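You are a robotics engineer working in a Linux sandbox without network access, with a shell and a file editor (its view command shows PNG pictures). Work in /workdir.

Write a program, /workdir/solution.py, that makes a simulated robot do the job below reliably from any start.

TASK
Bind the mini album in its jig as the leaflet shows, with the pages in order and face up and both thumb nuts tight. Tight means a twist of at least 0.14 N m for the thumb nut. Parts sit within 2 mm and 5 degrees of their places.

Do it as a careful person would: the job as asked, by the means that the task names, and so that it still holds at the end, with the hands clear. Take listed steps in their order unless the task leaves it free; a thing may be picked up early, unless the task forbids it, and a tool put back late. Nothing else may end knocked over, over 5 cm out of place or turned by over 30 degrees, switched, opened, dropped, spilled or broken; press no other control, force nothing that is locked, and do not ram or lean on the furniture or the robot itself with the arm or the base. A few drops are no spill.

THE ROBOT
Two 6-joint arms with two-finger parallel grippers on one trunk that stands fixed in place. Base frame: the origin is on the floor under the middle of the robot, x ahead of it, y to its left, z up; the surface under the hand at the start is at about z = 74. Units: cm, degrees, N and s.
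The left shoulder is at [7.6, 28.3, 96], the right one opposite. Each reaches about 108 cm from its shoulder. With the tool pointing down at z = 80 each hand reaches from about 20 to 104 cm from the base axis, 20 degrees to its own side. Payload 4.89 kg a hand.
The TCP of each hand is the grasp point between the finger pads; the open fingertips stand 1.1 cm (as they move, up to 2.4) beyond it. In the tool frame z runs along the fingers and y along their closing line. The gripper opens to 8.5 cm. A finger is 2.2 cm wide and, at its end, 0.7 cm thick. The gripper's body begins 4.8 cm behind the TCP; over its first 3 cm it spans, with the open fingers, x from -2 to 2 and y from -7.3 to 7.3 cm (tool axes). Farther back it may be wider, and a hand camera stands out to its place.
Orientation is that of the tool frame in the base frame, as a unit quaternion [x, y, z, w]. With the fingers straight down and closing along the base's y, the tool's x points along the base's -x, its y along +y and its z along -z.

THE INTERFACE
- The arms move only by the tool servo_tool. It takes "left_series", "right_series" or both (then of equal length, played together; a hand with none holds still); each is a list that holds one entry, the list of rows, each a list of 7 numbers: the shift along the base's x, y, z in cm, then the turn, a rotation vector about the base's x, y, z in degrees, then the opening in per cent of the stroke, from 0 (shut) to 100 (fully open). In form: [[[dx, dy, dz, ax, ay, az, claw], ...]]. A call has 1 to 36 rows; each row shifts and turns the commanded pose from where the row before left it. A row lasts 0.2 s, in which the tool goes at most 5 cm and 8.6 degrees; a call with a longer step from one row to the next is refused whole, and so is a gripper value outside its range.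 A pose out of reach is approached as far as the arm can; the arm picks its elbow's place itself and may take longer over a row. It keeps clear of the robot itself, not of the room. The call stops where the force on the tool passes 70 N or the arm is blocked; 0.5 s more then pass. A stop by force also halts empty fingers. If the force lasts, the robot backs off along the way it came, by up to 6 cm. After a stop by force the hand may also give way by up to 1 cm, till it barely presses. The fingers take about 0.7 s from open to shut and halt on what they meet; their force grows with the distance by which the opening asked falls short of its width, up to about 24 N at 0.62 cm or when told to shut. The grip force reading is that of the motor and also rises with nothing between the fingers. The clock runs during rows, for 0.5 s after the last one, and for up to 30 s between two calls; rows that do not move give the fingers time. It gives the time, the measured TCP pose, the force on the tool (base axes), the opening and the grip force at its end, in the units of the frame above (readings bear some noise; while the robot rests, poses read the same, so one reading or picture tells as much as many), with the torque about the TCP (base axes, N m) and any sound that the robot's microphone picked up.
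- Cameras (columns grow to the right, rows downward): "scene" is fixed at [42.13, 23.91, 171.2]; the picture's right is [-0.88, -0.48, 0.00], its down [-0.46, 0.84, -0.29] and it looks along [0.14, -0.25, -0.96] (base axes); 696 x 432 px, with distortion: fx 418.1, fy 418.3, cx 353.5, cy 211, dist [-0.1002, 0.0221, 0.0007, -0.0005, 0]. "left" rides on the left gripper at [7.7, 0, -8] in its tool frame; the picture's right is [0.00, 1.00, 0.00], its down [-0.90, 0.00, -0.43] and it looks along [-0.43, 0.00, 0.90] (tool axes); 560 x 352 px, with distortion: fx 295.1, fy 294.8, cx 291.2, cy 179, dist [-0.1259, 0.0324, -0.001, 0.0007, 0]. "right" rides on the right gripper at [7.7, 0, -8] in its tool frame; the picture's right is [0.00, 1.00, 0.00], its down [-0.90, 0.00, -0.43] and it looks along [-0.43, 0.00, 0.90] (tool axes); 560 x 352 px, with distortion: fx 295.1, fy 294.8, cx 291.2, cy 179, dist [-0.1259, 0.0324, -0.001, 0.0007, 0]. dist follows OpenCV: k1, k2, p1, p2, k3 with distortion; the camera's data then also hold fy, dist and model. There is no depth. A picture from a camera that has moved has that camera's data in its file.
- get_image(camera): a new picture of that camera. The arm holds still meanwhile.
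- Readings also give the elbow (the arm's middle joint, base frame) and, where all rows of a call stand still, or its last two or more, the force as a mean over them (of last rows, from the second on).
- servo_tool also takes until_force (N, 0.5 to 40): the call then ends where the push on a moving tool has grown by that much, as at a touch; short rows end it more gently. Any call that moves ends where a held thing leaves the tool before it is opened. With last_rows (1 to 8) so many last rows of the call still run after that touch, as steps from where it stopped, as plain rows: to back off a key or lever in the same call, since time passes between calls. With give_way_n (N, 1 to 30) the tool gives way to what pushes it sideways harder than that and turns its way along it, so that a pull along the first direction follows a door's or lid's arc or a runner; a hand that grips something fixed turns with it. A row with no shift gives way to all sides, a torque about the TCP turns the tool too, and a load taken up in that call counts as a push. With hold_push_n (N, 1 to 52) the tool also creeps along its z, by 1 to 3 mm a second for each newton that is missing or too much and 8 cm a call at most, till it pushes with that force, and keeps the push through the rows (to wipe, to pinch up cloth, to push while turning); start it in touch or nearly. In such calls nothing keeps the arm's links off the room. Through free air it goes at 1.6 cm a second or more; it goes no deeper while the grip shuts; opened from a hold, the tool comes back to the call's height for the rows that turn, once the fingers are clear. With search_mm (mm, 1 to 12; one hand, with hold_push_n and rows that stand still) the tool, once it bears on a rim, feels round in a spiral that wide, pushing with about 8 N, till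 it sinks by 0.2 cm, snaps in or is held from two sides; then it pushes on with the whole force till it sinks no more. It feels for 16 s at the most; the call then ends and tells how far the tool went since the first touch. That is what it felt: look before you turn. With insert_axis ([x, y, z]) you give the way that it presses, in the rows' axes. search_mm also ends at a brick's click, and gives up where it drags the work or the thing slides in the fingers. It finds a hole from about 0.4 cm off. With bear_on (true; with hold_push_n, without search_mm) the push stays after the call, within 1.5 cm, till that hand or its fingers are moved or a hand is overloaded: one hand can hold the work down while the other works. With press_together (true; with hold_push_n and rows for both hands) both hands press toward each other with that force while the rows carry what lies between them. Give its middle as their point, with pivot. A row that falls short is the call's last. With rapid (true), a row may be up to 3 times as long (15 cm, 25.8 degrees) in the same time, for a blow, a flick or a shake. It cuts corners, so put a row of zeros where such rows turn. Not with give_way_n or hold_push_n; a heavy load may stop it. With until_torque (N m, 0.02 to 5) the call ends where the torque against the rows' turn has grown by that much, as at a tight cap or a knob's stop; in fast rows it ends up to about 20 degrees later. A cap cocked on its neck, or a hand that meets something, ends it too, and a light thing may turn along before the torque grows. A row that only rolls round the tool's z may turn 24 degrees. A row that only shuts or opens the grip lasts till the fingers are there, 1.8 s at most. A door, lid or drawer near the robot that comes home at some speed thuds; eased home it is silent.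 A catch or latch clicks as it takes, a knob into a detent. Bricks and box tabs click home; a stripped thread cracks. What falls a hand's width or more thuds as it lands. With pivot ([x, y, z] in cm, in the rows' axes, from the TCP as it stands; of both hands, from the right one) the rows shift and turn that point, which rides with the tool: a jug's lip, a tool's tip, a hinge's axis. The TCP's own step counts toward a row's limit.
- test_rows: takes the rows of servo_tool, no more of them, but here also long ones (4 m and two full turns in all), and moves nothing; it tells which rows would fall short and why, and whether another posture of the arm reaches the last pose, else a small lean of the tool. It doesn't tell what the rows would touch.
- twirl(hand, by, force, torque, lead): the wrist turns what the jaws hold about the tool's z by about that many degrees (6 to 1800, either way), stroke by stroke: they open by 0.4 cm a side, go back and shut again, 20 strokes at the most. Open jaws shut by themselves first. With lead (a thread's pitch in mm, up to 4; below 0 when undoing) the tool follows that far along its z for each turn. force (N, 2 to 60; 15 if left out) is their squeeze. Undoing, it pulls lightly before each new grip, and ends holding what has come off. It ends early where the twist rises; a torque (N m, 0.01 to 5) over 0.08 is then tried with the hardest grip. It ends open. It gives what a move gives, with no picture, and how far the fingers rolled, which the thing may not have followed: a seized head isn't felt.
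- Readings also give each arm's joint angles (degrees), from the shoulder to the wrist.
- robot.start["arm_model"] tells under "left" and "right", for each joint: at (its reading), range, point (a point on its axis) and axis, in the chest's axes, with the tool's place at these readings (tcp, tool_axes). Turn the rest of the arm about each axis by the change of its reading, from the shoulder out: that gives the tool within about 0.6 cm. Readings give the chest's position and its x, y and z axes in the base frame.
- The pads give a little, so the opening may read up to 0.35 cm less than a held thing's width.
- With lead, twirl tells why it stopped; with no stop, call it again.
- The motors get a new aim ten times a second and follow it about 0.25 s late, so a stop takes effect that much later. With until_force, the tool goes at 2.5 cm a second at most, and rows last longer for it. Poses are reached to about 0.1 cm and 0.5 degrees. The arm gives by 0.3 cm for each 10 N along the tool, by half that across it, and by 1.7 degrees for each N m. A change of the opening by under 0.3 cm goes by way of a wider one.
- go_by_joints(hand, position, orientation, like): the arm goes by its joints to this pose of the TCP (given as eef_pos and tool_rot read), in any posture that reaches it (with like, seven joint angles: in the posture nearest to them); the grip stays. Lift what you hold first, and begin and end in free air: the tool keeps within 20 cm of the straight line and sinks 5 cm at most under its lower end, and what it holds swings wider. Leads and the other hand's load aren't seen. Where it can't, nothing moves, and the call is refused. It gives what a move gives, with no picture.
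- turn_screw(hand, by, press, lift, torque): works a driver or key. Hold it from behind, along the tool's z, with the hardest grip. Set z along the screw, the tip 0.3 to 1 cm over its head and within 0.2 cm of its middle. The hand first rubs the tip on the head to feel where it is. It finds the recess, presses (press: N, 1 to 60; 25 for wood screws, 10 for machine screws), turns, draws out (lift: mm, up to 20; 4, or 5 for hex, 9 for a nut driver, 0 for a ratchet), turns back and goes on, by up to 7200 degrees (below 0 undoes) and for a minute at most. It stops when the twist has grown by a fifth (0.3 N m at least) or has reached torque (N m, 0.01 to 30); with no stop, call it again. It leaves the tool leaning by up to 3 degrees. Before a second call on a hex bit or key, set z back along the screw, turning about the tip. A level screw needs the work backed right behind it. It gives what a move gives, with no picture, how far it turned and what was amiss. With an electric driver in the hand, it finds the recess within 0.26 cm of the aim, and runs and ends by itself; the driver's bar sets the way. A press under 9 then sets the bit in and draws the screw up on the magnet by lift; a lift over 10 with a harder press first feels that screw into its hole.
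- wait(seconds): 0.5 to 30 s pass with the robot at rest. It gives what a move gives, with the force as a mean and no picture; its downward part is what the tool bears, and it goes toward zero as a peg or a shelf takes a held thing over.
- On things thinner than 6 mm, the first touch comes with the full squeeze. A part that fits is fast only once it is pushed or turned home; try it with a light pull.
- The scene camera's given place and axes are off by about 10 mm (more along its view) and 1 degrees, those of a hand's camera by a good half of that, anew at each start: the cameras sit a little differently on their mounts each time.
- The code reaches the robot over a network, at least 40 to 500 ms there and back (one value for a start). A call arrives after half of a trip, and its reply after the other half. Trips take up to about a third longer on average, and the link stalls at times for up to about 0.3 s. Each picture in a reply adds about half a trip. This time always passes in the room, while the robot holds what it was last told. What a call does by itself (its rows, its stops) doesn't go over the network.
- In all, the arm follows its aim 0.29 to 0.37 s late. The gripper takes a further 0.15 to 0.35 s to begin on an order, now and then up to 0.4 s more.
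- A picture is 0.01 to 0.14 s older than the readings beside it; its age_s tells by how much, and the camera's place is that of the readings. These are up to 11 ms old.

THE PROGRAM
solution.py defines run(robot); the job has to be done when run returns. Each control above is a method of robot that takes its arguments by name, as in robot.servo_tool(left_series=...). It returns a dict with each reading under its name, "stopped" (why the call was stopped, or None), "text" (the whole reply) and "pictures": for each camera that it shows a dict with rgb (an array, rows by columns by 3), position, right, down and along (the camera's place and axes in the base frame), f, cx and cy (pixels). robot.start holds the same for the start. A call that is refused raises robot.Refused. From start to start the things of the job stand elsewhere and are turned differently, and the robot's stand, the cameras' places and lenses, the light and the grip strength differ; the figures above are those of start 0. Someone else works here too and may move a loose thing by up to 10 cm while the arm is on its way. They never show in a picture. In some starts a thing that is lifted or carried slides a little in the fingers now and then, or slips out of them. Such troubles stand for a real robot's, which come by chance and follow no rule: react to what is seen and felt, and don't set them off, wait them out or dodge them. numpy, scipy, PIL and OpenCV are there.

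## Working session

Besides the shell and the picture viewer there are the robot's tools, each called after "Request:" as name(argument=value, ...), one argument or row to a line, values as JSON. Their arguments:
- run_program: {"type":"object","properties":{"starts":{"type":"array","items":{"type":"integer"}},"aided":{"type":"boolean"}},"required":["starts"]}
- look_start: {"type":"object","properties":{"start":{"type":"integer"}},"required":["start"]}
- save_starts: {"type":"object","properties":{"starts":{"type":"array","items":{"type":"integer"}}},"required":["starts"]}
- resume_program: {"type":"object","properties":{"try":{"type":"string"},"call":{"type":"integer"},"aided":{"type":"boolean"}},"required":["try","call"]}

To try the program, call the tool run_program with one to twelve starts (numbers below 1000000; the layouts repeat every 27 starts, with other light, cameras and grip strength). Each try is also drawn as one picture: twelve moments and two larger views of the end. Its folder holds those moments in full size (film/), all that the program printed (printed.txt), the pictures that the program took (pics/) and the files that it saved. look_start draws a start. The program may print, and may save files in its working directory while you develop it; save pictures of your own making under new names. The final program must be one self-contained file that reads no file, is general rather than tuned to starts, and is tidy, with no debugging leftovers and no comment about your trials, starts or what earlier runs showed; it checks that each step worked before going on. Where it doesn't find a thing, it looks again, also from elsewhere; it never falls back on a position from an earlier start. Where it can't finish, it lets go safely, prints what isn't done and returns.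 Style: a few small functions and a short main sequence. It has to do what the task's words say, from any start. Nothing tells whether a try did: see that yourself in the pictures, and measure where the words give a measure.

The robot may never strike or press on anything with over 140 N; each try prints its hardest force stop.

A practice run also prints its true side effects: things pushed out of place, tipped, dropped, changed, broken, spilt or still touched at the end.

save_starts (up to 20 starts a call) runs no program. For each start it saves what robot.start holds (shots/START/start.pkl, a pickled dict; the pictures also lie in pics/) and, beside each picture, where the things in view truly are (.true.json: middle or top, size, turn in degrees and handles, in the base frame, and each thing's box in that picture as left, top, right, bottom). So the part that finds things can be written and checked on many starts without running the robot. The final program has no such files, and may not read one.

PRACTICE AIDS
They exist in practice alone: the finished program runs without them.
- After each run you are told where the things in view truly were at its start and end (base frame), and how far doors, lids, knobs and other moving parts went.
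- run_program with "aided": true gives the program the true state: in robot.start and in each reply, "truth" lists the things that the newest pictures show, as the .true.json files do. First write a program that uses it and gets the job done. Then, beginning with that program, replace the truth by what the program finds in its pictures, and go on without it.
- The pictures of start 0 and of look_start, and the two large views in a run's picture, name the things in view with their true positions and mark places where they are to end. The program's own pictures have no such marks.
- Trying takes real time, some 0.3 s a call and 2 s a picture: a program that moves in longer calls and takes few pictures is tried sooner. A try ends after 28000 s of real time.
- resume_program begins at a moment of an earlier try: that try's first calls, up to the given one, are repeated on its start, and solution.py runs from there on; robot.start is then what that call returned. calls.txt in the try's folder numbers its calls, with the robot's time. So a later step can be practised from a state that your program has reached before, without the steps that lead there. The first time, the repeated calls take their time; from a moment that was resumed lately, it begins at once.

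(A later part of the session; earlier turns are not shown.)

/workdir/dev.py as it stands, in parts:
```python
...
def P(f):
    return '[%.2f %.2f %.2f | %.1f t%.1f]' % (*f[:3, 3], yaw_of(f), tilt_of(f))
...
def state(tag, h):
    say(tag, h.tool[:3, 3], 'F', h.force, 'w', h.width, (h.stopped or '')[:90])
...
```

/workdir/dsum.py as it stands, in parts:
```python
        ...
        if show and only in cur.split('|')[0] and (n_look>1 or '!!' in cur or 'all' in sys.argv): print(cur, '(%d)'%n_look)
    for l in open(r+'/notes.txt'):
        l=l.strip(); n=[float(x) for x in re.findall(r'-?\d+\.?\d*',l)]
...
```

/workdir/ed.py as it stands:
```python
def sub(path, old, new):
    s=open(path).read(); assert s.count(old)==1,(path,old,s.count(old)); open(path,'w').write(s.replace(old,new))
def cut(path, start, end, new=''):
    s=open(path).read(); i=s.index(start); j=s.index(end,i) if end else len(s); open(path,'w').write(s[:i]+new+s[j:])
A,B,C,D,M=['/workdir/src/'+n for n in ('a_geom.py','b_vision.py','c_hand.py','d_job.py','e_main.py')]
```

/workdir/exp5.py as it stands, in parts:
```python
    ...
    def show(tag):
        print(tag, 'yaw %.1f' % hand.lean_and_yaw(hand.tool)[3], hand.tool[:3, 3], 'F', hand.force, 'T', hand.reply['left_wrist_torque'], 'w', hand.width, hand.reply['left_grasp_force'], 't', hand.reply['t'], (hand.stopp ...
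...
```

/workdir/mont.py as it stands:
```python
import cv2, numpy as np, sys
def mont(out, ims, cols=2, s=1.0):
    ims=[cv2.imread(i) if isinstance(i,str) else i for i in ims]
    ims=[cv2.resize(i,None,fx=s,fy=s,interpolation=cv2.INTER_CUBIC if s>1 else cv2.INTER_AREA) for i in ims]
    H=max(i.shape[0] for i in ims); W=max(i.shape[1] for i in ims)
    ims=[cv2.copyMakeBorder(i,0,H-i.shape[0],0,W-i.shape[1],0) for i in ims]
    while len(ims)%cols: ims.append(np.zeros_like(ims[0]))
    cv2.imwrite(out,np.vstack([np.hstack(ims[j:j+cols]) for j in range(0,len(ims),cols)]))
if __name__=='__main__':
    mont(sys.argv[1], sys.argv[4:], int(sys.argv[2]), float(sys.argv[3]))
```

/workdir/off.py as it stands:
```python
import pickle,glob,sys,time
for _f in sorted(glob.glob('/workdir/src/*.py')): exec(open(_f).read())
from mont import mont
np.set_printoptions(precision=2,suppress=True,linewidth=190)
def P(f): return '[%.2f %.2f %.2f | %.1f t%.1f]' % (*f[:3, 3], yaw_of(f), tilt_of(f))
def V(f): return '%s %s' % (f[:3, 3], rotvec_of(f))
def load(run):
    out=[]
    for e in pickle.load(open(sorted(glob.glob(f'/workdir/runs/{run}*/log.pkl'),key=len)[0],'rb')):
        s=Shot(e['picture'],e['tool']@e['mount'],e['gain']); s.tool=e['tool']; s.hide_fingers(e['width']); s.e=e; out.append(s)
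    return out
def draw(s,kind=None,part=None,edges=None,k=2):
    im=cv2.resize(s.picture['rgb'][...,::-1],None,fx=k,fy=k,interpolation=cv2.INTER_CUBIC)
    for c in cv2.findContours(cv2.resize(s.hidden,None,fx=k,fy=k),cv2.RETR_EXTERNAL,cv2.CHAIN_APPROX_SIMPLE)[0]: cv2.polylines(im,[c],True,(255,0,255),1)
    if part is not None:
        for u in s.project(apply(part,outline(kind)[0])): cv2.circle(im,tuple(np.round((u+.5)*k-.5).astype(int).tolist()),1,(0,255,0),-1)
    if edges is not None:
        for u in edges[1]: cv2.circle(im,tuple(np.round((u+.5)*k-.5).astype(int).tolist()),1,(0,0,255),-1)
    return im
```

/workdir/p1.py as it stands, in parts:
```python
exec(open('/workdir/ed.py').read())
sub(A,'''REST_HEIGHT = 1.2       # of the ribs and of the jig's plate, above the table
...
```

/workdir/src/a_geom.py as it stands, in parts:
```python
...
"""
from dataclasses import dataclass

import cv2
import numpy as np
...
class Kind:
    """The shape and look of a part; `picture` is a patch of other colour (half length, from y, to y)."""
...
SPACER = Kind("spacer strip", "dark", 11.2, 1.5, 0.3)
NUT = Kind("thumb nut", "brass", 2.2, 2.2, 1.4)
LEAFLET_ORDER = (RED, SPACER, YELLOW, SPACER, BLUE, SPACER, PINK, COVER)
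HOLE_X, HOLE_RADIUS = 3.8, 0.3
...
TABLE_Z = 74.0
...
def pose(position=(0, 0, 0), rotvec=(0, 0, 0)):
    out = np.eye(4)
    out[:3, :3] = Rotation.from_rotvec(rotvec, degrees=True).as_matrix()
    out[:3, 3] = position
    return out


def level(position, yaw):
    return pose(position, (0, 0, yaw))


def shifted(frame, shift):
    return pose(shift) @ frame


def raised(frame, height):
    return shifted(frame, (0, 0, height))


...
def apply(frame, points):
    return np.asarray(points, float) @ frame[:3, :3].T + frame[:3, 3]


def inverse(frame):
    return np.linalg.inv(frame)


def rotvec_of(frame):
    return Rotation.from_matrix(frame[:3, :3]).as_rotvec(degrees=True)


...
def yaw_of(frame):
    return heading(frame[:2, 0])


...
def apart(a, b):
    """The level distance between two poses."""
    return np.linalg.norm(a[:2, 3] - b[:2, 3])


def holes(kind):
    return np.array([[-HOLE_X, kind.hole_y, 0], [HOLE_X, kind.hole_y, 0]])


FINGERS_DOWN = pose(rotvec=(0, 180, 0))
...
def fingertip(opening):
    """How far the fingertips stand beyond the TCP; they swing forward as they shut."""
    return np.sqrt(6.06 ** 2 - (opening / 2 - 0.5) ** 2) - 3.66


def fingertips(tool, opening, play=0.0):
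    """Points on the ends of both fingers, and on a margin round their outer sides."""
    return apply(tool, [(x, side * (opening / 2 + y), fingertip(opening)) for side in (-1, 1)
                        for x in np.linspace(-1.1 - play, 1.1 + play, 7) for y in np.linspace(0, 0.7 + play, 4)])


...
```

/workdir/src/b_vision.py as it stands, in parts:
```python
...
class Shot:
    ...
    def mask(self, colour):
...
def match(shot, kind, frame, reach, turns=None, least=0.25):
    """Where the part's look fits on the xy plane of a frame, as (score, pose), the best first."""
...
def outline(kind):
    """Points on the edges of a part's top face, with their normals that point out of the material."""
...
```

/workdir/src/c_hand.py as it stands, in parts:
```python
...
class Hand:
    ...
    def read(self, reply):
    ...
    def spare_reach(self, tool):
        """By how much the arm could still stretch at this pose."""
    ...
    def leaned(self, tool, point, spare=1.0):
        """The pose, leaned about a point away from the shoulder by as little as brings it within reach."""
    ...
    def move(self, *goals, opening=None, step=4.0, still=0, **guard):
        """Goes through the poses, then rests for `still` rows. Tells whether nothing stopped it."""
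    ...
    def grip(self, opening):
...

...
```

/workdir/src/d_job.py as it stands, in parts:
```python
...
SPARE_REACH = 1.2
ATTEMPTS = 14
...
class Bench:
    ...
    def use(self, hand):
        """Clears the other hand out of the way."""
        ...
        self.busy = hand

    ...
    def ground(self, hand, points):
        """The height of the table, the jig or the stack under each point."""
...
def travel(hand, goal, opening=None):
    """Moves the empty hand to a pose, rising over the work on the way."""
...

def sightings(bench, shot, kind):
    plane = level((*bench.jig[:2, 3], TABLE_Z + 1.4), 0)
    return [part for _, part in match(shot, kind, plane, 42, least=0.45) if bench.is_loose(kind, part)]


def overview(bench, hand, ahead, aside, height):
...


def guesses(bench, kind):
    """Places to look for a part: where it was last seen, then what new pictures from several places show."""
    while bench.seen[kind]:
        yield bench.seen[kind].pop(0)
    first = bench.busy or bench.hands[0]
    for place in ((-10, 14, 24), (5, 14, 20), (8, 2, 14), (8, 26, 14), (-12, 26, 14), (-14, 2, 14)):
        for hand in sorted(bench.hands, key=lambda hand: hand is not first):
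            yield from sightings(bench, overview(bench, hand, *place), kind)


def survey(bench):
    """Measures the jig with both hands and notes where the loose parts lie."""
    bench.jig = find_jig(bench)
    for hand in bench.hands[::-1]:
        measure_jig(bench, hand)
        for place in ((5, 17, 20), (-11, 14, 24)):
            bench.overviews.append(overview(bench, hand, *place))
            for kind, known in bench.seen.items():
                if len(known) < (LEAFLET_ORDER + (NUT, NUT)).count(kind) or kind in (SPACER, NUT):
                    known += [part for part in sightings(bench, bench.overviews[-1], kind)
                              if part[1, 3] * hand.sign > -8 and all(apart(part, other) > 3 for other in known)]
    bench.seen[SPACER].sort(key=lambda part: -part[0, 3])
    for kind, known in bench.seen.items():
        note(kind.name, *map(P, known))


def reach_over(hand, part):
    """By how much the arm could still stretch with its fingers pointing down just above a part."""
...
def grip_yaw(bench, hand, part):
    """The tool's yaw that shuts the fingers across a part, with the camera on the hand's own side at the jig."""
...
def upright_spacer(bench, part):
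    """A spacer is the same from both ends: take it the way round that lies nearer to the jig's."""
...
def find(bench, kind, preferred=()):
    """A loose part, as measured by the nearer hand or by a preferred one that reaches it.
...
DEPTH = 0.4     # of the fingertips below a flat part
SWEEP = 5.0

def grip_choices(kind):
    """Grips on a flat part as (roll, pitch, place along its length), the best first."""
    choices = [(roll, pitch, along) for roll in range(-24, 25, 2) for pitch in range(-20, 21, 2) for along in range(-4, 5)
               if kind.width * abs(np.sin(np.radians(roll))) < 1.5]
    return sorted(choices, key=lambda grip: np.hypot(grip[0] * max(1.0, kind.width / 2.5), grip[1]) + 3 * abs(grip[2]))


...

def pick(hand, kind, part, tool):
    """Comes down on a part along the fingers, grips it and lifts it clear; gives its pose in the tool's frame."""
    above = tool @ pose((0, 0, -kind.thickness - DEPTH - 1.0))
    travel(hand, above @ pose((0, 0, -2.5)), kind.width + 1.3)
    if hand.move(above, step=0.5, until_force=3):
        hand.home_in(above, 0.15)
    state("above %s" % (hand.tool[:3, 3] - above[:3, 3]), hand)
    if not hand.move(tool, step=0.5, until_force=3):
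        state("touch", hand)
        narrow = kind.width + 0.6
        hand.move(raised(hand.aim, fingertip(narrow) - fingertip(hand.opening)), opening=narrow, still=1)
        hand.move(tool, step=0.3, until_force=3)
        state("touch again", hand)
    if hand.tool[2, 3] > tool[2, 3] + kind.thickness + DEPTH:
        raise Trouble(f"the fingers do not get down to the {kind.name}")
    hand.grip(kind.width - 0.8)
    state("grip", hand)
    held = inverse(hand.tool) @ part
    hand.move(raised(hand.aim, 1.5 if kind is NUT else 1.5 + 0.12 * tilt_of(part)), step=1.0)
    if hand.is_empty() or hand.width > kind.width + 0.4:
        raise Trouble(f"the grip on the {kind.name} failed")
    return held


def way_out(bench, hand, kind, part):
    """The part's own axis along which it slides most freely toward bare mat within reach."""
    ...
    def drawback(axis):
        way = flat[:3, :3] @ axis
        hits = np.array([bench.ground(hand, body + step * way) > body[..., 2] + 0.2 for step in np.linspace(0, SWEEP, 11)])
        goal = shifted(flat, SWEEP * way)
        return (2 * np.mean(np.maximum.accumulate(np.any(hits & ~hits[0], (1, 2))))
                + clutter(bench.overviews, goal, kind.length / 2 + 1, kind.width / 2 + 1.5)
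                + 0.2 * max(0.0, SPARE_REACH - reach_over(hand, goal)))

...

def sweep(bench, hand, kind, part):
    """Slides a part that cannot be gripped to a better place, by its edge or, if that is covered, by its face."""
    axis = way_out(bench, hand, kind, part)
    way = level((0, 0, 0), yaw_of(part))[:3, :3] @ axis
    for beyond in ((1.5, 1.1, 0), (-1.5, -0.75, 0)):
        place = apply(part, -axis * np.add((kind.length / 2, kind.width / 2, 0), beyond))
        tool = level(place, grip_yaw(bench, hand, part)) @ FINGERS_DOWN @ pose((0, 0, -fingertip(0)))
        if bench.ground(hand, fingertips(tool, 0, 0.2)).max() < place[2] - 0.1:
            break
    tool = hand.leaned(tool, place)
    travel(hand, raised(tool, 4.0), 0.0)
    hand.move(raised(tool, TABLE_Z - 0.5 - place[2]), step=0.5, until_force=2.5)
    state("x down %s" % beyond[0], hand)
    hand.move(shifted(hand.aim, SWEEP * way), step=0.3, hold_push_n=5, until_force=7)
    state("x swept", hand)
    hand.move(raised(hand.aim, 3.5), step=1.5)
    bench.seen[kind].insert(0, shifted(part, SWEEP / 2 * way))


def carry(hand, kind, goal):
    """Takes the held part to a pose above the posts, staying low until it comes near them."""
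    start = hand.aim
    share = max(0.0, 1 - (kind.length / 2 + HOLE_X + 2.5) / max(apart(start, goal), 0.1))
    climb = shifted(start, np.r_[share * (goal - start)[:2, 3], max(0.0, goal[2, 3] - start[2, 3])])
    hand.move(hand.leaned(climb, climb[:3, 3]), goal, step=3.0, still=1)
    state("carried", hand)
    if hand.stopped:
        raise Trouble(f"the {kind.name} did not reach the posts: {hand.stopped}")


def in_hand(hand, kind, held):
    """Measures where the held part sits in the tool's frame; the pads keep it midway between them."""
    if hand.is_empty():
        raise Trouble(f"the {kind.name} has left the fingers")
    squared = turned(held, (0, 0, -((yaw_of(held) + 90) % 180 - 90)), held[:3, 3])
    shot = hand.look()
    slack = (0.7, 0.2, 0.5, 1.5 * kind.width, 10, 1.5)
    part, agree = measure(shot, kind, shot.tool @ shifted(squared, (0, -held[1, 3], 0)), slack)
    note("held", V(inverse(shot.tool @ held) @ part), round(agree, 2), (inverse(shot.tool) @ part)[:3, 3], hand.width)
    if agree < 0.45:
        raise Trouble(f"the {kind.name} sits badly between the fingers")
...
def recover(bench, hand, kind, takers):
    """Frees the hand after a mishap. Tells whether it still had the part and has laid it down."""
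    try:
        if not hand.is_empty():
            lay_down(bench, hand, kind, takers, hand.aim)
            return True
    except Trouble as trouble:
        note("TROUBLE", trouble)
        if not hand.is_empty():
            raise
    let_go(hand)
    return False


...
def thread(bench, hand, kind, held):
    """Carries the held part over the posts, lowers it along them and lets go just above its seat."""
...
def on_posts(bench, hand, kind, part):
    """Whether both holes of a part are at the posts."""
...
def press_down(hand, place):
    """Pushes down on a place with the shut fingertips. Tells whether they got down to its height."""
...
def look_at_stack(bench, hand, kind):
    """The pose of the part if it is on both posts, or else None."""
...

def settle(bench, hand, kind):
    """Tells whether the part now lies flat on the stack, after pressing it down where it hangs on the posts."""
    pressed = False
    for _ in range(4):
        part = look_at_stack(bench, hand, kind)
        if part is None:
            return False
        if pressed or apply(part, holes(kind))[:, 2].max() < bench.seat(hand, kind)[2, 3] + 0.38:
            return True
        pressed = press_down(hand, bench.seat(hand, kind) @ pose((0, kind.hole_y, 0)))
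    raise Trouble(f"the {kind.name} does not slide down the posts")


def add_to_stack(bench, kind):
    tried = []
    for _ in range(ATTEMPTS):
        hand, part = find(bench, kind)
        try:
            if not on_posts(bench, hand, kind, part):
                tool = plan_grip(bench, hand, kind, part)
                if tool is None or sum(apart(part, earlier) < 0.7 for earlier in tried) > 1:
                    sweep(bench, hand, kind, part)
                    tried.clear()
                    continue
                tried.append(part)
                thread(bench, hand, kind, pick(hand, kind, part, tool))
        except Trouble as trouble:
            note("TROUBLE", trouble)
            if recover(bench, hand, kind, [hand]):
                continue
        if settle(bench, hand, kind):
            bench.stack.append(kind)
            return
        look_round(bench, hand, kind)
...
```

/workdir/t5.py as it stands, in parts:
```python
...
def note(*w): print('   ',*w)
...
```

View /workdir/my/lost_sp.png

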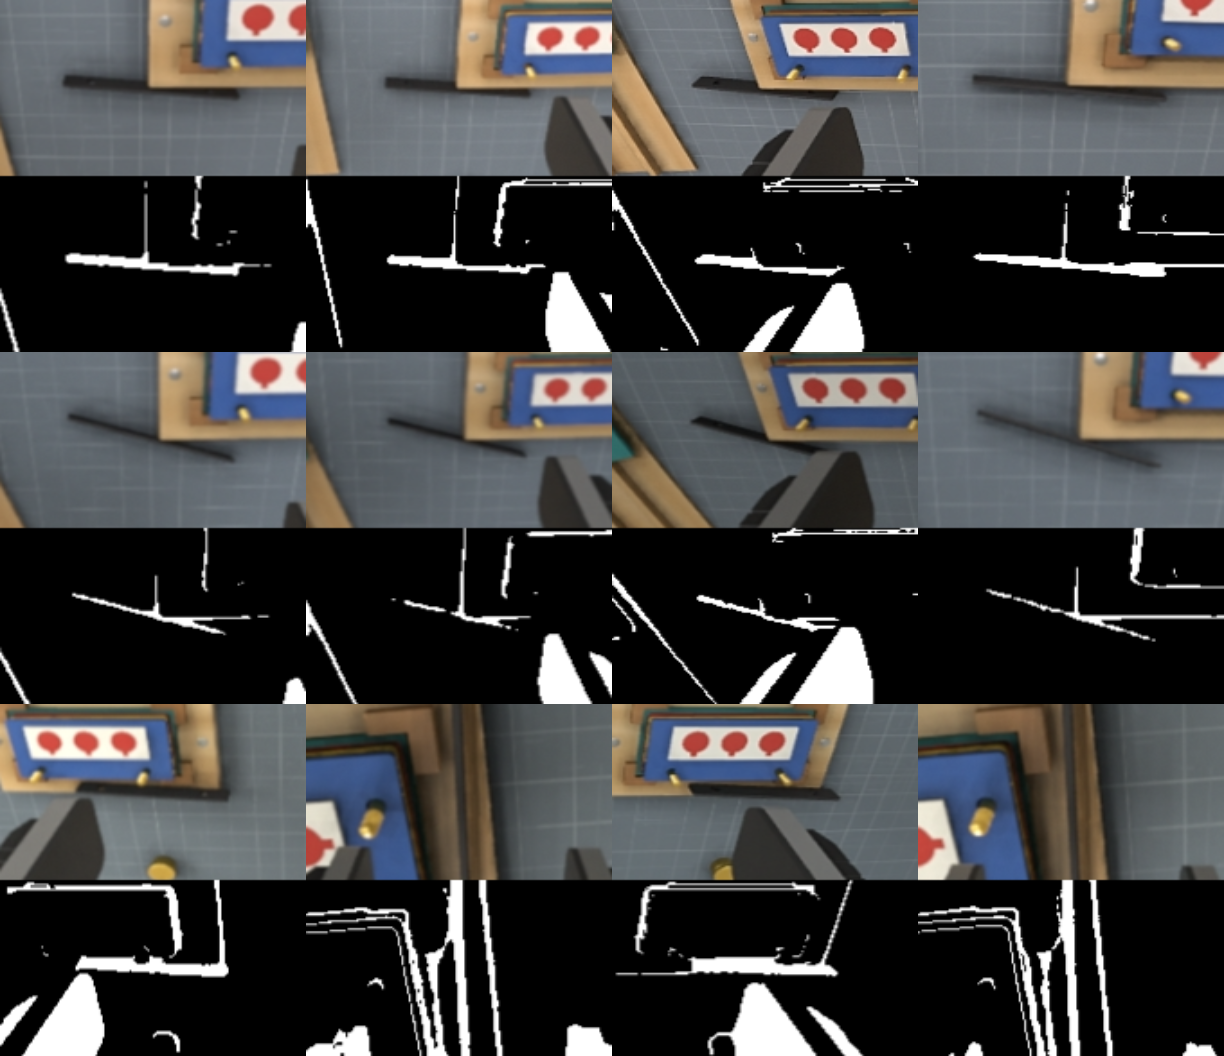

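```bash
cd /workdir; grep -l "held thing left" runs/*/calls.txt runs/*/printed.txt runs/*/notes.txt 2>/dev/null | tr '\n' ' '; echo; grep -H -B2 "held thing left\|left the fingers" runs/*/notes.txt | grep -v "TROUBLE the spacer strip did\|^--" | sed 's/runs\///; s/\/notes.txt//' | cut -c1-130; grep -H "^work_down" runs/*/notes.txt | awk '{for(i=1;i<=NF;i++) if($i=="w") w=$(i+1); if (w<1.0|| (w>4 && w<4.9)) print}' | cut -c1-150; ls -d runs/0[12]* runs/030* | wc -l; grep -c "^grip" runs/*/notes.txt | awk -F: '{s+=$2} END {print s}'
```

```text
runs/011_start0/printed.txt runs/012_start8/printed.txt runs/013_start0/printed.txt runs/021_start23/printed.txt runs/027_start0/printed.txt runs/022_start14/notes.txt runs/030_start15/notes.txt runs/030_start23/notes.txt runs/030_start25/notes.txt 
022_start14-above [-0.03 -0.13 -0.11] [97.95  7.57 79.23] F [-0.2  0.1  0. ] w 3.59 
022_start14-grip [98.88  7.26 76.67] F [0.08 0.   0.12] w 2.2 
022_start14:TROUBLE the left arm was stopped on its way: stopped in row 8 (left hand): the held thing left the tool; the commanded
028_start17-grip [75.43 -4.96 77.51] F [8.73 0.21 2.09] w 5.7 
028_start17-carried [76.56 -2.11 81.17] F [ 0.1 -0.6 -0.5] w 4.39 
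028_start17:TROUBLE the red page has left the fingers
028_start23-grip [85.37  5.11 77.54] F [10.27 -1.5   2.49] w 5.67 
028_start23-carried [86.35  7.94 81.12] F [ 0.6 -0.7 -0.8] w 4.45 
028_start23:TROUBLE the red page has left the fingers
030_start15-touch again [102.61  24.6   77.15] F [ 0.  -0.3  0. ] w 2.13 stopped in row 1 (left hand): the force on the tool chang
030_start15-grip [102.61  24.58  77.15] F [ 0.   -0.15  0.03] w 1.47 
030_start15:carried [87.57 -2.02 81.72] F [-1.1  0.7  0.1] w 0.68 stopped in row 12 (left hand): the held thing left the tool; the
030_start23-above [ 0.02  0.03 -0.07] [85.13  7.65 79.42] F [-0.4  0.2  0. ] w 6.51 
030_start23-grip [85.17  7.59 78.01] F [-0.25 -0.12  1.61] w 5.21 
030_start23:carried [85.97  7.81 81.  ] F [-0.7 -0.4 -0.2] w 4.31 stopped in row 3 (left hand): the held thing left the tool; the 
030_start23:TROUBLE the yellow page did not reach the posts: stopped in row 3 (left hand): the held thing left the tool; the comma
030_start25-work_down 2.43 [66.01 -3.97 80.1 ] F [0.1 0.6 0.6] w 5.15 stopped in row 5 (right hand): the force on the tool changed
030_start25-work_down 2.38 [66.09 -3.98 80.05] F [ 0.   0.4 -0.4] w 5.15 stopped in row 2 (right hand): the force on the tool chan
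030_start25:work_down 0.15 [66.04 -4.   77.82] F [-0.6  0.4 -0.5] w 4.44 stopped in row 9 (right hand): the held thing left the to
runs/022_start11/notes.txt:work_down 0.06 [83.02 -1.92 78.53] F [-0.2 -0.6 -0.4] w 0.01 
runs/022_start14/notes.txt:work_down 1.91 [81.14  3.1  79.46] F [-0.5 -0.3  0.8] w 4.4 stopped in row 6 (right hand): the force on the tool changed by
runs/022_start16/notes.txt:work_down 0.07 [87.92  2.99 78.58] F [ 0.1 -0.2 -0.5] w 0.0 
runs/022_start16/notes.txt:work_down 0.14 [87.95  3.03 79.85] F [0.  0.  0.5] w 0.0 
runs/022_start2/notes.txt:work_down 0.01 [77.97 -2.05 79.68] F [ 0.3 -0.4 -0.1] w 0.0 
runs/022_start23/notes.txt:work_down -0.09 [87.69  7.75 78.6 ] F [-0.6  0.5  0. ] w 0.0 
runs/024_start3/notes.txt:work_down 0.59 [76.2  -1.99 80.31] F [0.2 0.2 1.2] w 0.0 stopped in row 16 (left hand): the force on the tool changed by as 
runs/024_start3/notes.txt:work_down 0.59 [76.09 -2.12 80.31] F [ 1.7 -0.4  0.6] w 0.0 stopped in row 2 (left hand): the force on the tool changed by a
runs/024_start3/notes.txt:work_down 0.58 [76.09 -2.07 80.3 ] F [ 0.  -1.2  1.1] w 0.0 stopped in row 2 (left hand): the force on the tool changed by a
runs/024_start3/notes.txt:work_down 0.60 [76.1  -1.89 80.32] F [ 0.3 -0.8  1.3] w 0.0 stopped in row 2 (left hand): the force on the tool changed by a
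runs/024_start3/notes.txt:work_down 0.56 [76.15 -2.12 80.28] F [ 1.7 -1.5  0.6] w 0.0 stopped in row 2 (left hand): the force on the tool changed by a
runs/024_start3/notes.txt:work_down 0.59 [75.95 -2.02 80.31] F [0.7 0.2 1.1] w 0.01 stopped in row 16 (left hand): the force on the tool changed by as
runs/024_start3/notes.txt:work_down 0.57 [76.14 -1.89 80.29] F [ 1.1 -0.3  1.4] w 0.01 stopped in row 2 (left hand): the force on the tool changed by 
runs/024_start3/notes.txt:work_down 0.54 [76.11 -2.16 80.26] F [0.3 0.2 0.8] w 0.01 stopped in row 2 (left hand): the force on the tool changed by as 
runs/024_start3/notes.txt:work_down 0.53 [76.04 -2.09 80.25] F [ 1.  -1.9  1.5] w 0.01 stopped in row 2 (left hand): the force on the tool changed by 
runs/024_start3/notes.txt:work_down 0.53 [76.13 -1.86 80.25] F [ 0.4 -1.   1.8] w 0.01 stopped in row 2 (left hand): the force on the tool changed by 
runs/028_start1/notes.txt:work_down 2.85 [83.02  3.   80.97] F [-0.6  0.3 -0.4] w 0.01 stopped in row 7 (left hand): the force on the tool changed by 
runs/028_start1/notes.txt:work_down 2.45 [83.01  3.01 80.57] F [0.3 0.1 0.5] w 0.01 stopped in row 4 (left hand): the force on the tool changed by as 
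runs/028_start1/notes.txt:work_down 2.31 [83.03  3.01 80.43] F [ 0.3 -0.2  1.2] w 0.01 stopped in row 3 (left hand): the force on the tool changed by 
runs/028_start1/notes.txt:work_down 2.24 [83.02  2.92 80.36] F [-0.4 -0.2  1.5] w 0.01 stopped in row 3 (left hand): the force on the tool changed by 
runs/028_start1/notes.txt:work_down 0.04 [82.93  3.06 78.16] F [-0.4 -1.   2.1] w 0.01 
runs/028_start1/notes.txt:work_down 0.24 [83.03  2.99 79.86] F [ 0.6 -0.1  1.8] w 0.01 
runs/028_start12/notes.txt:work_down 1.07 [78.    3.11 80.03] F [ 0.2 -0.5  1.3] w 0.0 stopped in row 14 (right hand): the force on the tool changed b
runs/028_start12/notes.txt:work_down -0.04 [77.97  2.93 78.92] F [-0.9 -1.2  0.4] w 0.0 
runs/028_start13/notes.txt:work_down 2.87 [78.08 -1.92 81.05] F [-0.5 -0.6  1.1] w 0.0 stopped in row 8 (right hand): the force on the tool changed by
runs/028_start13/notes.txt:work_down 2.88 [78.01 -2.09 81.06] F [ 0.1 -0.3  2.6] w 0.0 stopped in row 3 (right hand): the force on the tool changed by
runs/028_start13/notes.txt:work_down 2.42 [77.9  -2.05 80.6 ] F [-0.5  0.9  1.3] w 0.0 stopped in row 4 (right hand): the force on the tool changed by
runs/028_start13/notes.txt:work_down 2.24 [78.05 -2.09 80.42] F [-0.4  0.4  1.7] w 0.0 stopped in row 3 (right hand): the force on the tool changed by
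runs/028_start13/notes.txt:work_down -0.06 [78.05 -1.95 78.12] F [-0.1 -0.4  0.2] w 0.0 
runs/028_start21/notes.txt:work_down 0.15 [77.96 -2.05 78.24] F [-0.1  1.1  0.2] w 0.0 
runs/028_start21/notes.txt:work_down -0.02 [77.88 -2.07 79.45] F [ 0.   0.  -0.1] w 0.78 
runs/030_start1/notes.txt:work_down 1.36 [83.15  3.07 81.01] F [-0.5 -0.3  0.3] w 0.0 stopped in row 13 (left hand): the force on the tool changed by 
runs/030_start1/notes.txt:work_down 0.83 [82.89  3.1  80.48] F [0.1 0.5 1.5] w 0.0 stopped in row 4 (left hand): the force on the tool changed by as m
runs/030_start1/notes.txt:work_down -0.01 [82.97  2.96 79.64] F [-0.6  0.  -0.2] w 0.0 
runs/030_start17/notes.txt:work_down 0.04 [76.36 -3.11 78.6 ] F [0.3 0.4 0.2] w 4.6 
runs/030_start17/notes.txt:work_down 0.15 [78.08 -2.01 78.82] F [ 0.6 -0.1  0.3] w 0.0 
runs/030_start19/notes.txt:work_down 2.10 [83.07 -2.14 81.04] F [-1.1 -0.3  1.5] w 0.03 stopped in row 10 (right hand): the force on the tool changed 
runs/030_start19/notes.txt:work_down 2.10 [83.03 -2.07 81.04] F [-0.3  0.   1.8] w 0.03 stopped in row 3 (right hand): the force on the tool changed b
runs/030_start19/notes.txt:work_down 2.10 [83.04 -2.03 81.04] F [0.  0.3 1.3] w 0.03 stopped in row 3 (right hand): the force on the tool changed by a
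runs/030_start19/notes.txt:work_down 2.11 [82.91 -2.1  81.05] F [0.7 0.7 1.2] w 0.03 stopped in row 3 (right hand): the force on the tool changed by a
runs/030_start19/notes.txt:work_down 2.08 [83.05 -2.05 81.02] F [-0.5  0.8  0.6] w 0.03 stopped in row 3 (right hand): the force on the tool changed b
runs/030_start19/notes.txt:work_down 1.85 [82.98 -2.04 81.04] F [-0.2  0.7  1.3] w 0.0 stopped in row 12 (left hand): the force on the tool changed by
runs/030_start19/notes.txt:work_down 1.85 [83.11 -1.98 81.04] F [-0.8 -0.4  1. ] w 0.0 stopped in row 3 (left hand): the force on the tool changed by 
runs/030_start19/notes.txt:work_down 1.85 [82.98 -2.08 81.04] F [0.  0.4 0.8] w 0.0 stopped in row 3 (left hand): the force on the tool changed by as 
runs/030_start19/notes.txt:work_down 1.85 [82.93 -1.95 81.04] F [ 0.7 -0.2  0.8] w 0.0 stopped in row 3 (left hand): the force on the tool changed by 
runs/030_start19/notes.txt:work_down 1.86 [83.13 -1.99 81.05] F [ 0.9 -0.5  1.4] w 0.0 stopped in row 3 (left hand): the force on the tool changed by 
runs/030_start23/notes.txt:work_down 0.00 [85.94 10.3  78.65] F [ 0.2 -0.2  0.7] w 4.75 
runs/030_start23/notes.txt:work_down 0.06 [86.1  10.26 78.68] F [-0.2 -0.2  0.6] w 4.64 
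runs/030_start23/notes.txt:work_down 2.42 [88.06  7.86 81.07] F [-1.2 -0.5  0.8] w 0.01 stopped in row 10 (left hand): the force on the tool changed b
runs/030_start23/notes.txt:work_down 1.91 [87.93  8.11 80.56] F [ 0.  -1.1  1.5] w 0.01 stopped in row 4 (left hand): the force on the tool changed by
runs/030_start23/notes.txt:work_down 1.86 [87.97  7.91 80.51] F [0.5 0.7 0.7] w 0.01 stopped in row 3 (left hand): the force on the tool changed by as
runs/030_start23/notes.txt:work_down 1.82 [87.98  7.93 80.47] F [-0.4 -0.2  2.1] w 0.01 stopped in row 3 (left hand): the force on the tool changed by
runs/030_start23/notes.txt:work_down -0.05 [87.92  8.06 78.6 ] F [0.4 0.5 1. ] w 0.01 
runs/030_start23/notes.txt:work_down 1.06 [87.49  7.84 80.22] F [ 0.2 -0.3  0.4] w 0.01 stopped in row 14 (right hand): the force on the tool changed 
runs/030_start23/notes.txt:work_down 1.03 [87.57  7.72 80.19] F [0.7 1.  1.9] w 0.01 stopped in row 3 (right hand): the force on the tool changed by a
runs/030_start23/notes.txt:work_down 1.05 [87.74  7.75 80.21] F [0.2 0.2 1.5] w 0.01 stopped in row 3 (right hand): the force on the tool changed by a
runs/030_start23/notes.txt:work_down 0.98 [87.41  7.76 80.14] F [0.3 0.2 2.3] w 0.01 stopped in row 3 (right hand): the force on the tool changed by a
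runs/030_start23/notes.txt:work_down 1.08 [87.8   7.6  80.24] F [0.6 1.  1.8] w 0.01 stopped in row 3 (right hand): the force on the tool changed by a
runs/030_start23/notes.txt:work_down 0.98 [87.49  7.91 80.14] F [-1.   0.6  0.3] w 0.0 stopped in row 15 (right hand): the force on the tool changed b
runs/030_start23/notes.txt:work_down 1.04 [87.63  7.69 80.2 ] F [-0.6  1.1  1.9] w 0.0 stopped in row 3 (right hand): the force on the tool changed by
runs/030_start23/notes.txt:work_down 1.07 [87.59  7.6  80.23] F [0.2 0.5 1.7] w 0.0 stopped in row 4 (right hand): the force on the tool changed by as
runs/030_start23/notes.txt:work_down 1.02 [87.59  7.81 80.18] F [0.1 0.3 1.1] w 0.0 stopped in row 3 (right hand): the force on the tool changed by as
runs/030_start23/notes.txt:work_down 1.05 [87.61  7.7  80.21] F [1.4 0.3 1.1] w 0.0 stopped in row 3 (right hand): the force on the tool changed by as
runs/030_start23/notes.txt:work_down 1.00 [87.52  7.8  80.16] F [-0.1 -0.1  1.2] w 0.02 stopped in row 14 (right hand): the force on the tool changed 
runs/030_start23/notes.txt:work_down 1.02 [87.61  7.75 80.18] F [-0.5 -0.7  0.5] w 0.02 stopped in row 4 (right hand): the force on the tool changed b
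runs/030_start23/notes.txt:work_down 1.08 [87.72  7.62 80.24] F [-0.7  1.1  0.4] w 0.02 stopped in row 3 (right hand): the force on the tool changed b
runs/030_start23/notes.txt:work_down 1.02 [87.46  7.74 80.18] F [0.6 0.8 1.8] w 0.02 stopped in row 4 (right hand): the force on the tool changed by a
runs/030_start23/notes.txt:work_down 1.06 [87.69  7.7  80.22] F [-1.  -1.3  3.3] w 0.02 stopped in row 3 (right hand): the force on the tool changed b
runs/030_start23/notes.txt:work_down 1.01 [87.55  7.82 80.17] F [-0.1  1.4  2. ] w 0.0 stopped in row 14 (right hand): the force on the tool changed b
runs/030_start23/notes.txt:work_down 1.05 [87.66  7.72 80.21] F [-0.3  1.   0.6] w 0.0 stopped in row 3 (right hand): the force on the tool changed by
runs/030_start23/notes.txt:work_down 1.05 [87.6   7.67 80.21] F [0.7 0.7 1.1] w 0.0 stopped in row 3 (right hand): the force on the tool changed by as
runs/030_start23/notes.txt:work_down 1.05 [87.53  7.72 80.21] F [ 1.1 -0.2  2. ] w 0.0 stopped in row 3 (right hand): the force on the tool changed by
runs/030_start23/notes.txt:work_down 1.06 [87.7   7.69 80.22] F [0.3 0.4 1.4] w 0.0 stopped in row 3 (right hand): the force on the tool changed by as
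runs/030_start25/notes.txt:work_down 0.15 [66.04 -4.   77.82] F [-0.6  0.4 -0.5] w 4.44 stopped in row 9 (right hand): the held thing left the tool; t
runs/030_start25/notes.txt:work_down 2.55 [67.96 -1.95 81.02] F [-0.5  0.4  0.5] w 0.0 stopped in row 9 (left hand): the force on the tool changed by 
runs/030_start25/notes.txt:work_down -0.03 [68.08 -2.16 78.44] F [0.8 0.1 0.5] w 0.0 
runs/030_start25/notes.txt:work_down 0.00 [68.09 -1.97 79.67] F [1.  0.6 0.2] w 0.02 
70
483
```

```bash
cd /workdir
cat > t6.py <<'E'
exec(open('off.py').read())
EDGE=Kind('e','black',11.2,0.6,1.4)
def black(s,f):
    hue,sat,val=np.moveaxis(s.hsv,-1,0)
    mat=(abs(hue-210)<40)&(abs(sat-0.2)<0.12)&(val>50)&(s.hidden==0)
    s.masks['black']=((val<f*np.median(val[mat]))&(sat<0.5)).astype(np.float32)
for run,jig,sp in (('030_start7',(76.1,8),(81.4,-.3)),('030_start10',(76.1,3),(81.3,-6)),('030_start17',(76.1,-2),(80.4,1.7))):
    S=load(run)
    k=max(i for i,s in enumerate(S) if s.e['who'] in('look_at_stack',))
    for f in (0,0.55,0.7):
        out=[]
        for s in S[k+1:][:9]:
            if f: black(s,f)
            else: s.masks['black']=s.mask('dark')
            m=match(s,EDGE,level((*jig,75.4),0),15,least=0.1)
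            t=[a for a,p in m if apart(p,level((*sp,0),0))<2.5]; o=[a for a,p in m if apart(p,level((*sp,0),0))>=2.5]
            out.append('%s%.2f/%.2f'%(s.e['who'][0],max(t+[0]),max(o+[0])))
        print(run[4:],f,' '.join(out))
ims=[]
for run in ('030_start23','030_start19'):
    S=load(run); L=[s for s in S if s.e['who']=='look_at_stack' and any(x.startswith('stack') for x in s.e.get('notes',[]))]
    if run[-2:]=='19': L=L[:6]
    for s in (L[-4],L[-3],L[-1]): ims.append(s.picture['rgb'][80:330,60:500,::-1]); print([x for x in s.e['notes'] if x.startswith('stack')])
cv2.imwrite('my/stuck.png',np.vstack([np.hstack(ims[:3]),np.hstack(ims[3:])]))
E
python3 t6.py
```

```text
start7 0 o0.83/0.15 o0.70/0.31 o0.58/0.36 o0.83/0.20 o0.88/0.18 o0.84/0.00 o0.91/0.00 o0.87/0.14 o0.00/0.18
start7 0.55 o0.71/0.00 o0.65/0.10 o0.60/0.31 o0.87/0.00 o0.88/0.22 o0.88/0.00 o0.91/0.22 o0.84/0.16 o0.00/0.54
start7 0.7 o0.50/0.70 o0.40/0.78 o0.52/0.75 o0.63/0.57 o0.70/0.72 o0.70/0.57 o0.66/0.57 o0.64/0.20 o0.00/0.54
start10 0 o0.47/0.12 o0.31/0.55 o0.49/0.30 o0.00/0.17 o0.59/0.00 o0.16/0.00 o0.27/0.00 o0.88/0.40 o0.00/0.00
start10 0.55 o0.83/0.10 o0.79/0.11 o0.54/0.15 o0.69/0.00 o0.85/0.13 o0.56/0.00 o0.60/0.58 o0.83/0.00 o0.00/0.51
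start10 0.7 o0.47/0.21 o0.36/0.43 o0.48/0.71 o0.67/0.49 o0.67/0.57 o0.71/0.69 o0.68/0.82 o0.60/0.55 o0.00/0.53
start17 0 o0.58/0.61 l0.47/0.32 o0.45/0.47 l0.38/0.25 o0.66/0.48 o0.70/0.00 l0.34/0.38 o0.71/0.20 o0.79/0.00
start17 0.55 o0.58/0.30 l0.22/0.67 o0.45/0.19 l0.67/0.74 o0.78/0.36 o0.55/0.51 l0.74/0.79 o0.56/0.59 o0.49/0.63
start17 0.7 o0.35/0.68 l0.25/0.76 o0.34/0.85 l0.25/0.73 o0.40/0.79 o0.22/0.58 l0.22/0.78 o0.36/0.53 o0.26/0.55
['stack [-0.07 -0.21  1.89] [22.94 -2.36 -1.41] 0.87 0.77']
['stack [-0.01  0.04  1.23] [  6.56 -10.95   1.62] 0.91 0.74']
['stack [-0.02  0.08  1.21] [  3.21 -11.31   1.26] 0.86 0.69']
['stack [-1.24 -0.68 -0.96] [30.13 -6.05 -3.27] 0.15 -0.01']
['stack [0.28 0.09 2.16] [-1.53 -0.19 -0.43] 0.98 0.86']
['stack [-0.09 -0.1   1.04] [26.14  0.07 -0.26] 0.98 0.93']
```

View /workdir/my/stuck.png

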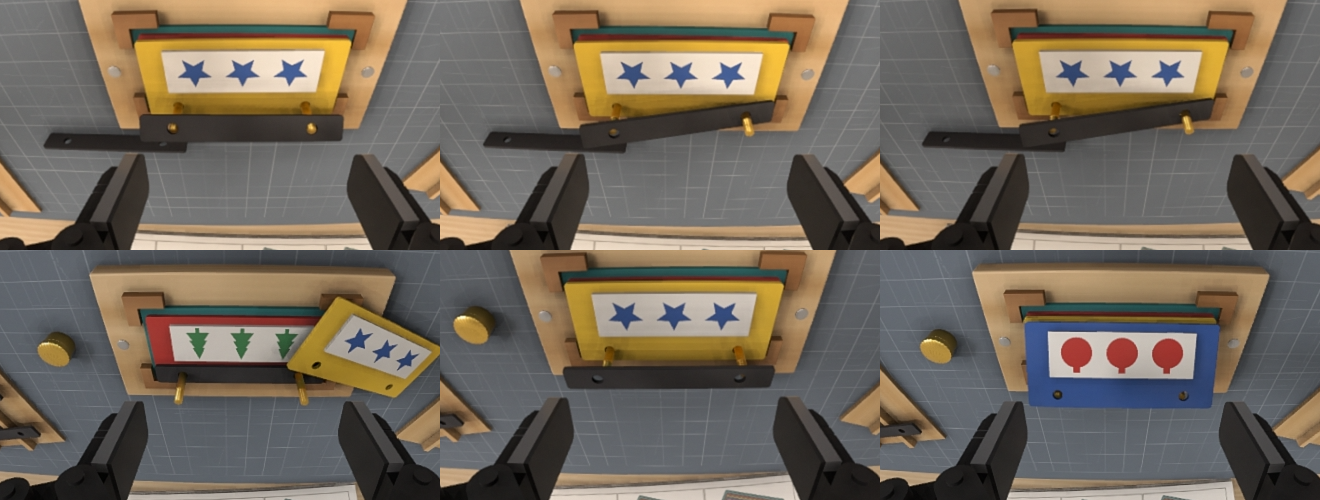

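```bash
cd /workdir; python3 dsum.py 030_start2 12 red | cut -c1-900; python3 dsum.py 030_start19 8 spacer all | cut -c1-300;  python3 dsum.py 030_start23 8 spacer all | cut -c1-300
```

```text
== 030_start23
@43 red -0 0 6 | [-0.6 0.2 76.97 y-90 t34] Sne78.0>0.2 | [-0.7 0.3 76.88 y-90 t30] Sne77.7>0.3 | [-0.8 0.3 76.89 y-90 t30] Sne77.6>0.3 | [-0.8 0.3 76.88 y-90 t30] Sne77.6>0.2 | [-0.8 0.2 76.88 y-90 t29] Sne77.6>0.2 | [-0.7 0.3 76.90 y-90 t30] Sne77.6>0.2 | [-0.8 0.3 76.87 y-90 t29] Sne77.6>0.4 | [-0.6 -1.6 76.43 y-92 t26] G0,0,-1 w5.2 (8)
== 030_start25
@43 red 0 0 6 | [-0.2 0.3 77.21 y-90 t38] a0.57 f0.81 Sne77.3>0.1 | [-0.7 1.7 76.36 y-89 t26] G0,0,3 w5.2 | [0.2 -0.4 77.41 y-90 t42] a0.60 f0.78 Sre75.5>0.5 | [0.1 -0.6 77.29 y-90 t42] a0.60 f0.78 Sre75.5>2.8 | [0.2 -3.2 77.34 y-90 t42] a0.66 f0.83 Sre75.5>0.4 | [0.2 -3.2 77.29 y-90 t42] a0.60 f0.81 Sre75.5>0.4 | [0.2 -3.3 77.31 y-90 t42] a0.64 f0.80 Sre75.5>0.3 | [0.2 -3.2 77.26 y-90 t42] a0.62 f0.80 Sre75.5>0.3 | [0.2 -3.2 77.25 y-90 t41] a0.60 f0.80 Sre75.5>0.3 | [0.2 -3.3 77.28 y-90 t41] a0.64 f0.81 Sre75.5>3.2 | [-0.1 -7.3 75.83 y-67 t15] G0,0,0 w5.2 (11)
== 030_start26
== 030_start19
@63 spacer 4 5 6 | [3.0 5.0 76.44 y-92 t3] G0,0,-1 w0.7 !!grip | [3.1 4.8 76.18 y-94 t2] G0,0,-1 w1.6 (2)
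@147 spacer 2 -0 6 | [1.0 -0.4 76.74 y-90 t5] G0,0,0 w1.5 (1)
@251 spacer 6 -9 6 | [4.0 -9.1 75.73 y-105 t7] G0,0,0 w1.5 (1)
== 030_start23
@151 spacer 6 -10 6 | [13.8 22.1 75.47 y-107 t0] G8,0,0 w1.5 (1)
@323 spacer 1 -0 6 (0)
```

```bash
cd /workdir; cat > p2.py <<'E'
exec(open('/workdir/ed.py').read())
sub(A,'''NUT = Kind(''','''EDGEWISE = Kind("spacer strip on its edge", "dark", 11.2, 0.6, 1.4)
NUT = Kind(''')
cut(D,'def grip_choices','def pick(','''def grips(bench, hand, kind, part):
    """The tool's poses for a flat part from which its seat can be reached as well, the squarest and most central first.

    With each comes how far the shallower fingertip reaches past the part's top edge."""
    seat = raised(bench.seat(hand, kind), 4.5)
    straight = level((0, 0, 0), grip_yaw(bench, hand, part) - yaw_of(part)) @ FINGERS_DOWN
    bank = np.degrees(np.arcsin(part[2, 1]))
    choices = sorted(product(range(-24, 25, 2), range(-20, 21, 2), range(-4, 5)),
                     key=lambda grip: np.hypot(grip[0] * max(1.0, kind.width / 2.5), grip[1]) + 3 * abs(grip[2]))
    for roll, pitch, along in choices:
        skew = kind.width / 2 * abs(np.sin(np.radians(roll)))
        depth = kind.thickness + max(DEPTH, skew + 0.1)
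        tool = (level(apply(part, (along, 0, 0)), yaw_of(part)) @ pose(rotvec=(bank + roll, pitch, 0)) @ straight
                @ pose((0, 0, depth - fingertip(kind.width))))
        if skew < 0.75 and all(hand.spare_reach(end) > SPARE_REACH for end in (raised(tool, 2), seat @ inverse(part) @ tool)):
            yield tool, depth - skew + 0.8 * abs((inverse(tool) @ part)[2, 0])


def plan_grip(bench, hand, kind, part):
    """The best grip at which the fingers get at a flat part's edges where it lies, or None."""
    for play in (0.8, 0.35):
        for tool, bite in grips(bench, hand, kind, part):
            under = bench.ground(hand, fingertips(tool, kind.width, play))
            blocked = max(0.0, np.max(under - fingertips(tool, kind.width)[:, 2]) / -tool[2, 2])
            if bite - blocked > 0.08:
                note("lean", *np.round(rotvec_of(inverse(level((0, 0, 0), grip_yaw(bench, hand, part)) @ FINGERS_DOWN) @ tool)[:2]), round((inverse(tool) @ part)[0, 3]), round(bite - blocked, 2))
                return tool @ pose((0, 0, -max(0.0, blocked - 0.1)))
    return None


''')
sub(A,'from dataclasses import dataclass\n','from dataclasses import dataclass\nfrom itertools import product\n')
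sub(D,'''                + 0.2 * max(0.0, SPARE_REACH - reach_over(hand, goal)))''','''                + 0.2 * max(0.0, SPARE_REACH - reach_over(hand, goal)) + 0.15 * abs(axis[0]))''')
cut(D,'def sweep(','def carry(','''def sweep(bench, hand, kind, part):
    """Slides a part that cannot be gripped to a better place, by its edge or, if that is covered, by its face.

    Gives the place at which to look for it."""
    axis = way_out(bench, hand, kind, part)
    way = level((0, 0, 0), yaw_of(part))[:3, :3] @ axis
    half = abs(axis) @ (kind.length / 2, kind.width / 2, 0)
    for behind in (1.1 + 0.4 * abs(axis[0]), -min(half, 1.2)):
        place = apply(part, -half * axis) - behind * way
        tool = level(place, grip_yaw(bench, hand, part)) @ FINGERS_DOWN @ pose((0, 0, -fingertip(0)))
        if bench.ground(hand, fingertips(tool, 0, 0.2)).max() < place[2] - 0.1:
            break
    tool = hand.leaned(tool, place)
    travel(hand, raised(tool, 4.0), 0.0)
    hand.move(raised(tool, TABLE_Z - 0.5 - place[2]), step=0.5, until_force=2.5)
    state("x down %.1f" % behind, hand)
    push = 2.5 if behind > 0 else 6
    hand.move(still=5, hold_push_n=push)
    state("pushing", hand)
    hand.move(shifted(hand.aim, SWEEP * way), step=0.2, hold_push_n=push, until_force=9)
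    state("x swept", hand)
    hand.move(raised(hand.aim, 3.5), step=1.5)
    return shifted(part, SWEEP / 2 * way)


def topple_spacer(bench):
    """Looks for a spacer that stands on its long edge and pushes it over. Tells whether there was one."""
    for shot in search_shots(bench):
        for part in sightings(bench, shot, EDGEWISE, 0.65):
            hand = max(bench.hands, key=lambda hand: reach_over(hand, part))
            bench.use(hand)
            foot = np.percentile(bench.ground(hand, apply(part, outline(EDGEWISE)[0])), 25)
            standing = raised(upright_spacer(bench, part), foot + EDGEWISE.thickness - part[2, 3])
            note("look edgewise", P(standing), 1, 1)
            bench.seen[SPACER].append(sweep(bench, hand, EDGEWISE, standing))
            return True
    return False


''')
sub(D,'''def sightings(bench, shot, kind):''','''def sightings(bench, shot, kind, least=0.45):''')
sub(D,'''match(shot, kind, plane, 42, least=0.45)''','''match(shot, kind, plane, 42, least=least)''')
cut(D,'def guesses(','def survey(','''def search_shots(bench):
    """New pictures of the mat, from one place after another."""
    first = bench.busy or bench.hands[0]
    for place in ((-10, 14, 24), (5, 14, 20), (8, 2, 14), (8, 26, 14), (-12, 26, 14), (-14, 2, 14)):
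        for hand in sorted(bench.hands, key=lambda hand: hand is not first):
            yield overview(bench, hand, *place)


def guesses(bench, kind):
    """Places to look for a part: where it was last seen, then what new pictures show."""
    while bench.seen[kind]:
        yield bench.seen[kind].pop(0)
    for shot in search_shots(bench):
        yield from sightings(bench, shot, kind)
    if kind is SPACER and topple_spacer(bench):
        yield from guesses(bench, kind)


''')
cut(D,'def settle(','        except Trouble as trouble:','''def settle(bench, hand, kind):
    """Tells whether the part now lies flat on the stack, after pressing it down where it hangs on the posts."""
    spine = bench.seat(hand, kind) @ pose((0, kind.hole_y, 0))
    pressed = False
    for _ in range(5):
        part = look_at_stack(bench, hand, kind)
        if part is None:
            break
        first, second = apply(part, holes(kind))[:, 2] - spine[2, 3]
        if pressed or max(first, second) < 0.38:
            return True
        if abs(second - first) > 0.7:  # jammed askew, so the higher end goes first
            press_down(hand, spine @ pose((np.sign(second - first) * (HOLE_X + 1.4), 0, max(0.0, min(first, second)))))
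        else:
            pressed = press_down(hand, spine)
    return False


def add_to_stack(bench, kind):
    """Gets a part onto the posts, from wherever it lies or falls."""
    tried = []
    for _ in range(ATTEMPTS):
        hand, part = find(bench, kind)
        repeats = sum(apart(part, earlier) < 0.7 for earlier in tried)
        tried.append(part)
        try:
            if repeats or not on_posts(bench, hand, kind, part):
                tool = plan_grip(bench, hand, kind, part) if repeats % 3 < 2 else None
                if tool is None:
                    bench.seen[kind].insert(0, sweep(bench, hand, kind, part))
                    continue
                thread(bench, hand, kind, pick(hand, kind, part, tool))
''')
E
python3 p2.py; sed -i 's/^def note(\*w): print.*/def note(*w): print("   ",*w,end="")/' t5.py; python3 t5.py | tr -s ' ' | paste -s -d' ' | sed 's/\(left\|right\)/\1\n/g' | head -0; python3 t5.py
```

```text
rest right
    lean 0.0 0.0 0 0.6    [61.10 -22.00 76.82 | -90.0 t0.0] 0.0
a left
    lean -33.0 -0.0 0 0.09    [69.50 2.80 78.66 | 90.0 t33.0] 0.0
a2 left
    lean -30.0 0.0 0 0.08    [69.38 3.00 78.52 | 90.0 t30.0] 0.0
b left
    lean 0.0 0.0 -2 0.39    [69.80 2.50 77.42 | 87.0 t0.0] 0.0
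c left
    lean 0.0 -0.0 -4 0.31    [76.53 12.25 77.49 | 81.0 t0.0] 0.2
c2 left
    None 4.5
    x ways [2.63 2.65 0.   2.2 ]    [0 1 0]
d left
    lean -22.0 0.0 -3 0.11    [65.26 9.03 77.02 | 95.0 t22.0] 0.0
d2 left
    None 3.5
    x ways [0.33 0.25 2.28 0.  ]    [ 0 -1  0]
e right
    None 1.4
    x ways [2.09 2.88 3.16 0.55]    [ 0 -1  0]
f left
    lean -2.0 0.0 0 0.67    [97.04 30.00 77.19 | 90.0 t2.0] 0.0
mat left
    lean 0.0 0.0 0 0.3    [61.10 3.00 75.80 | 90.0 t0.0] 0.0
```

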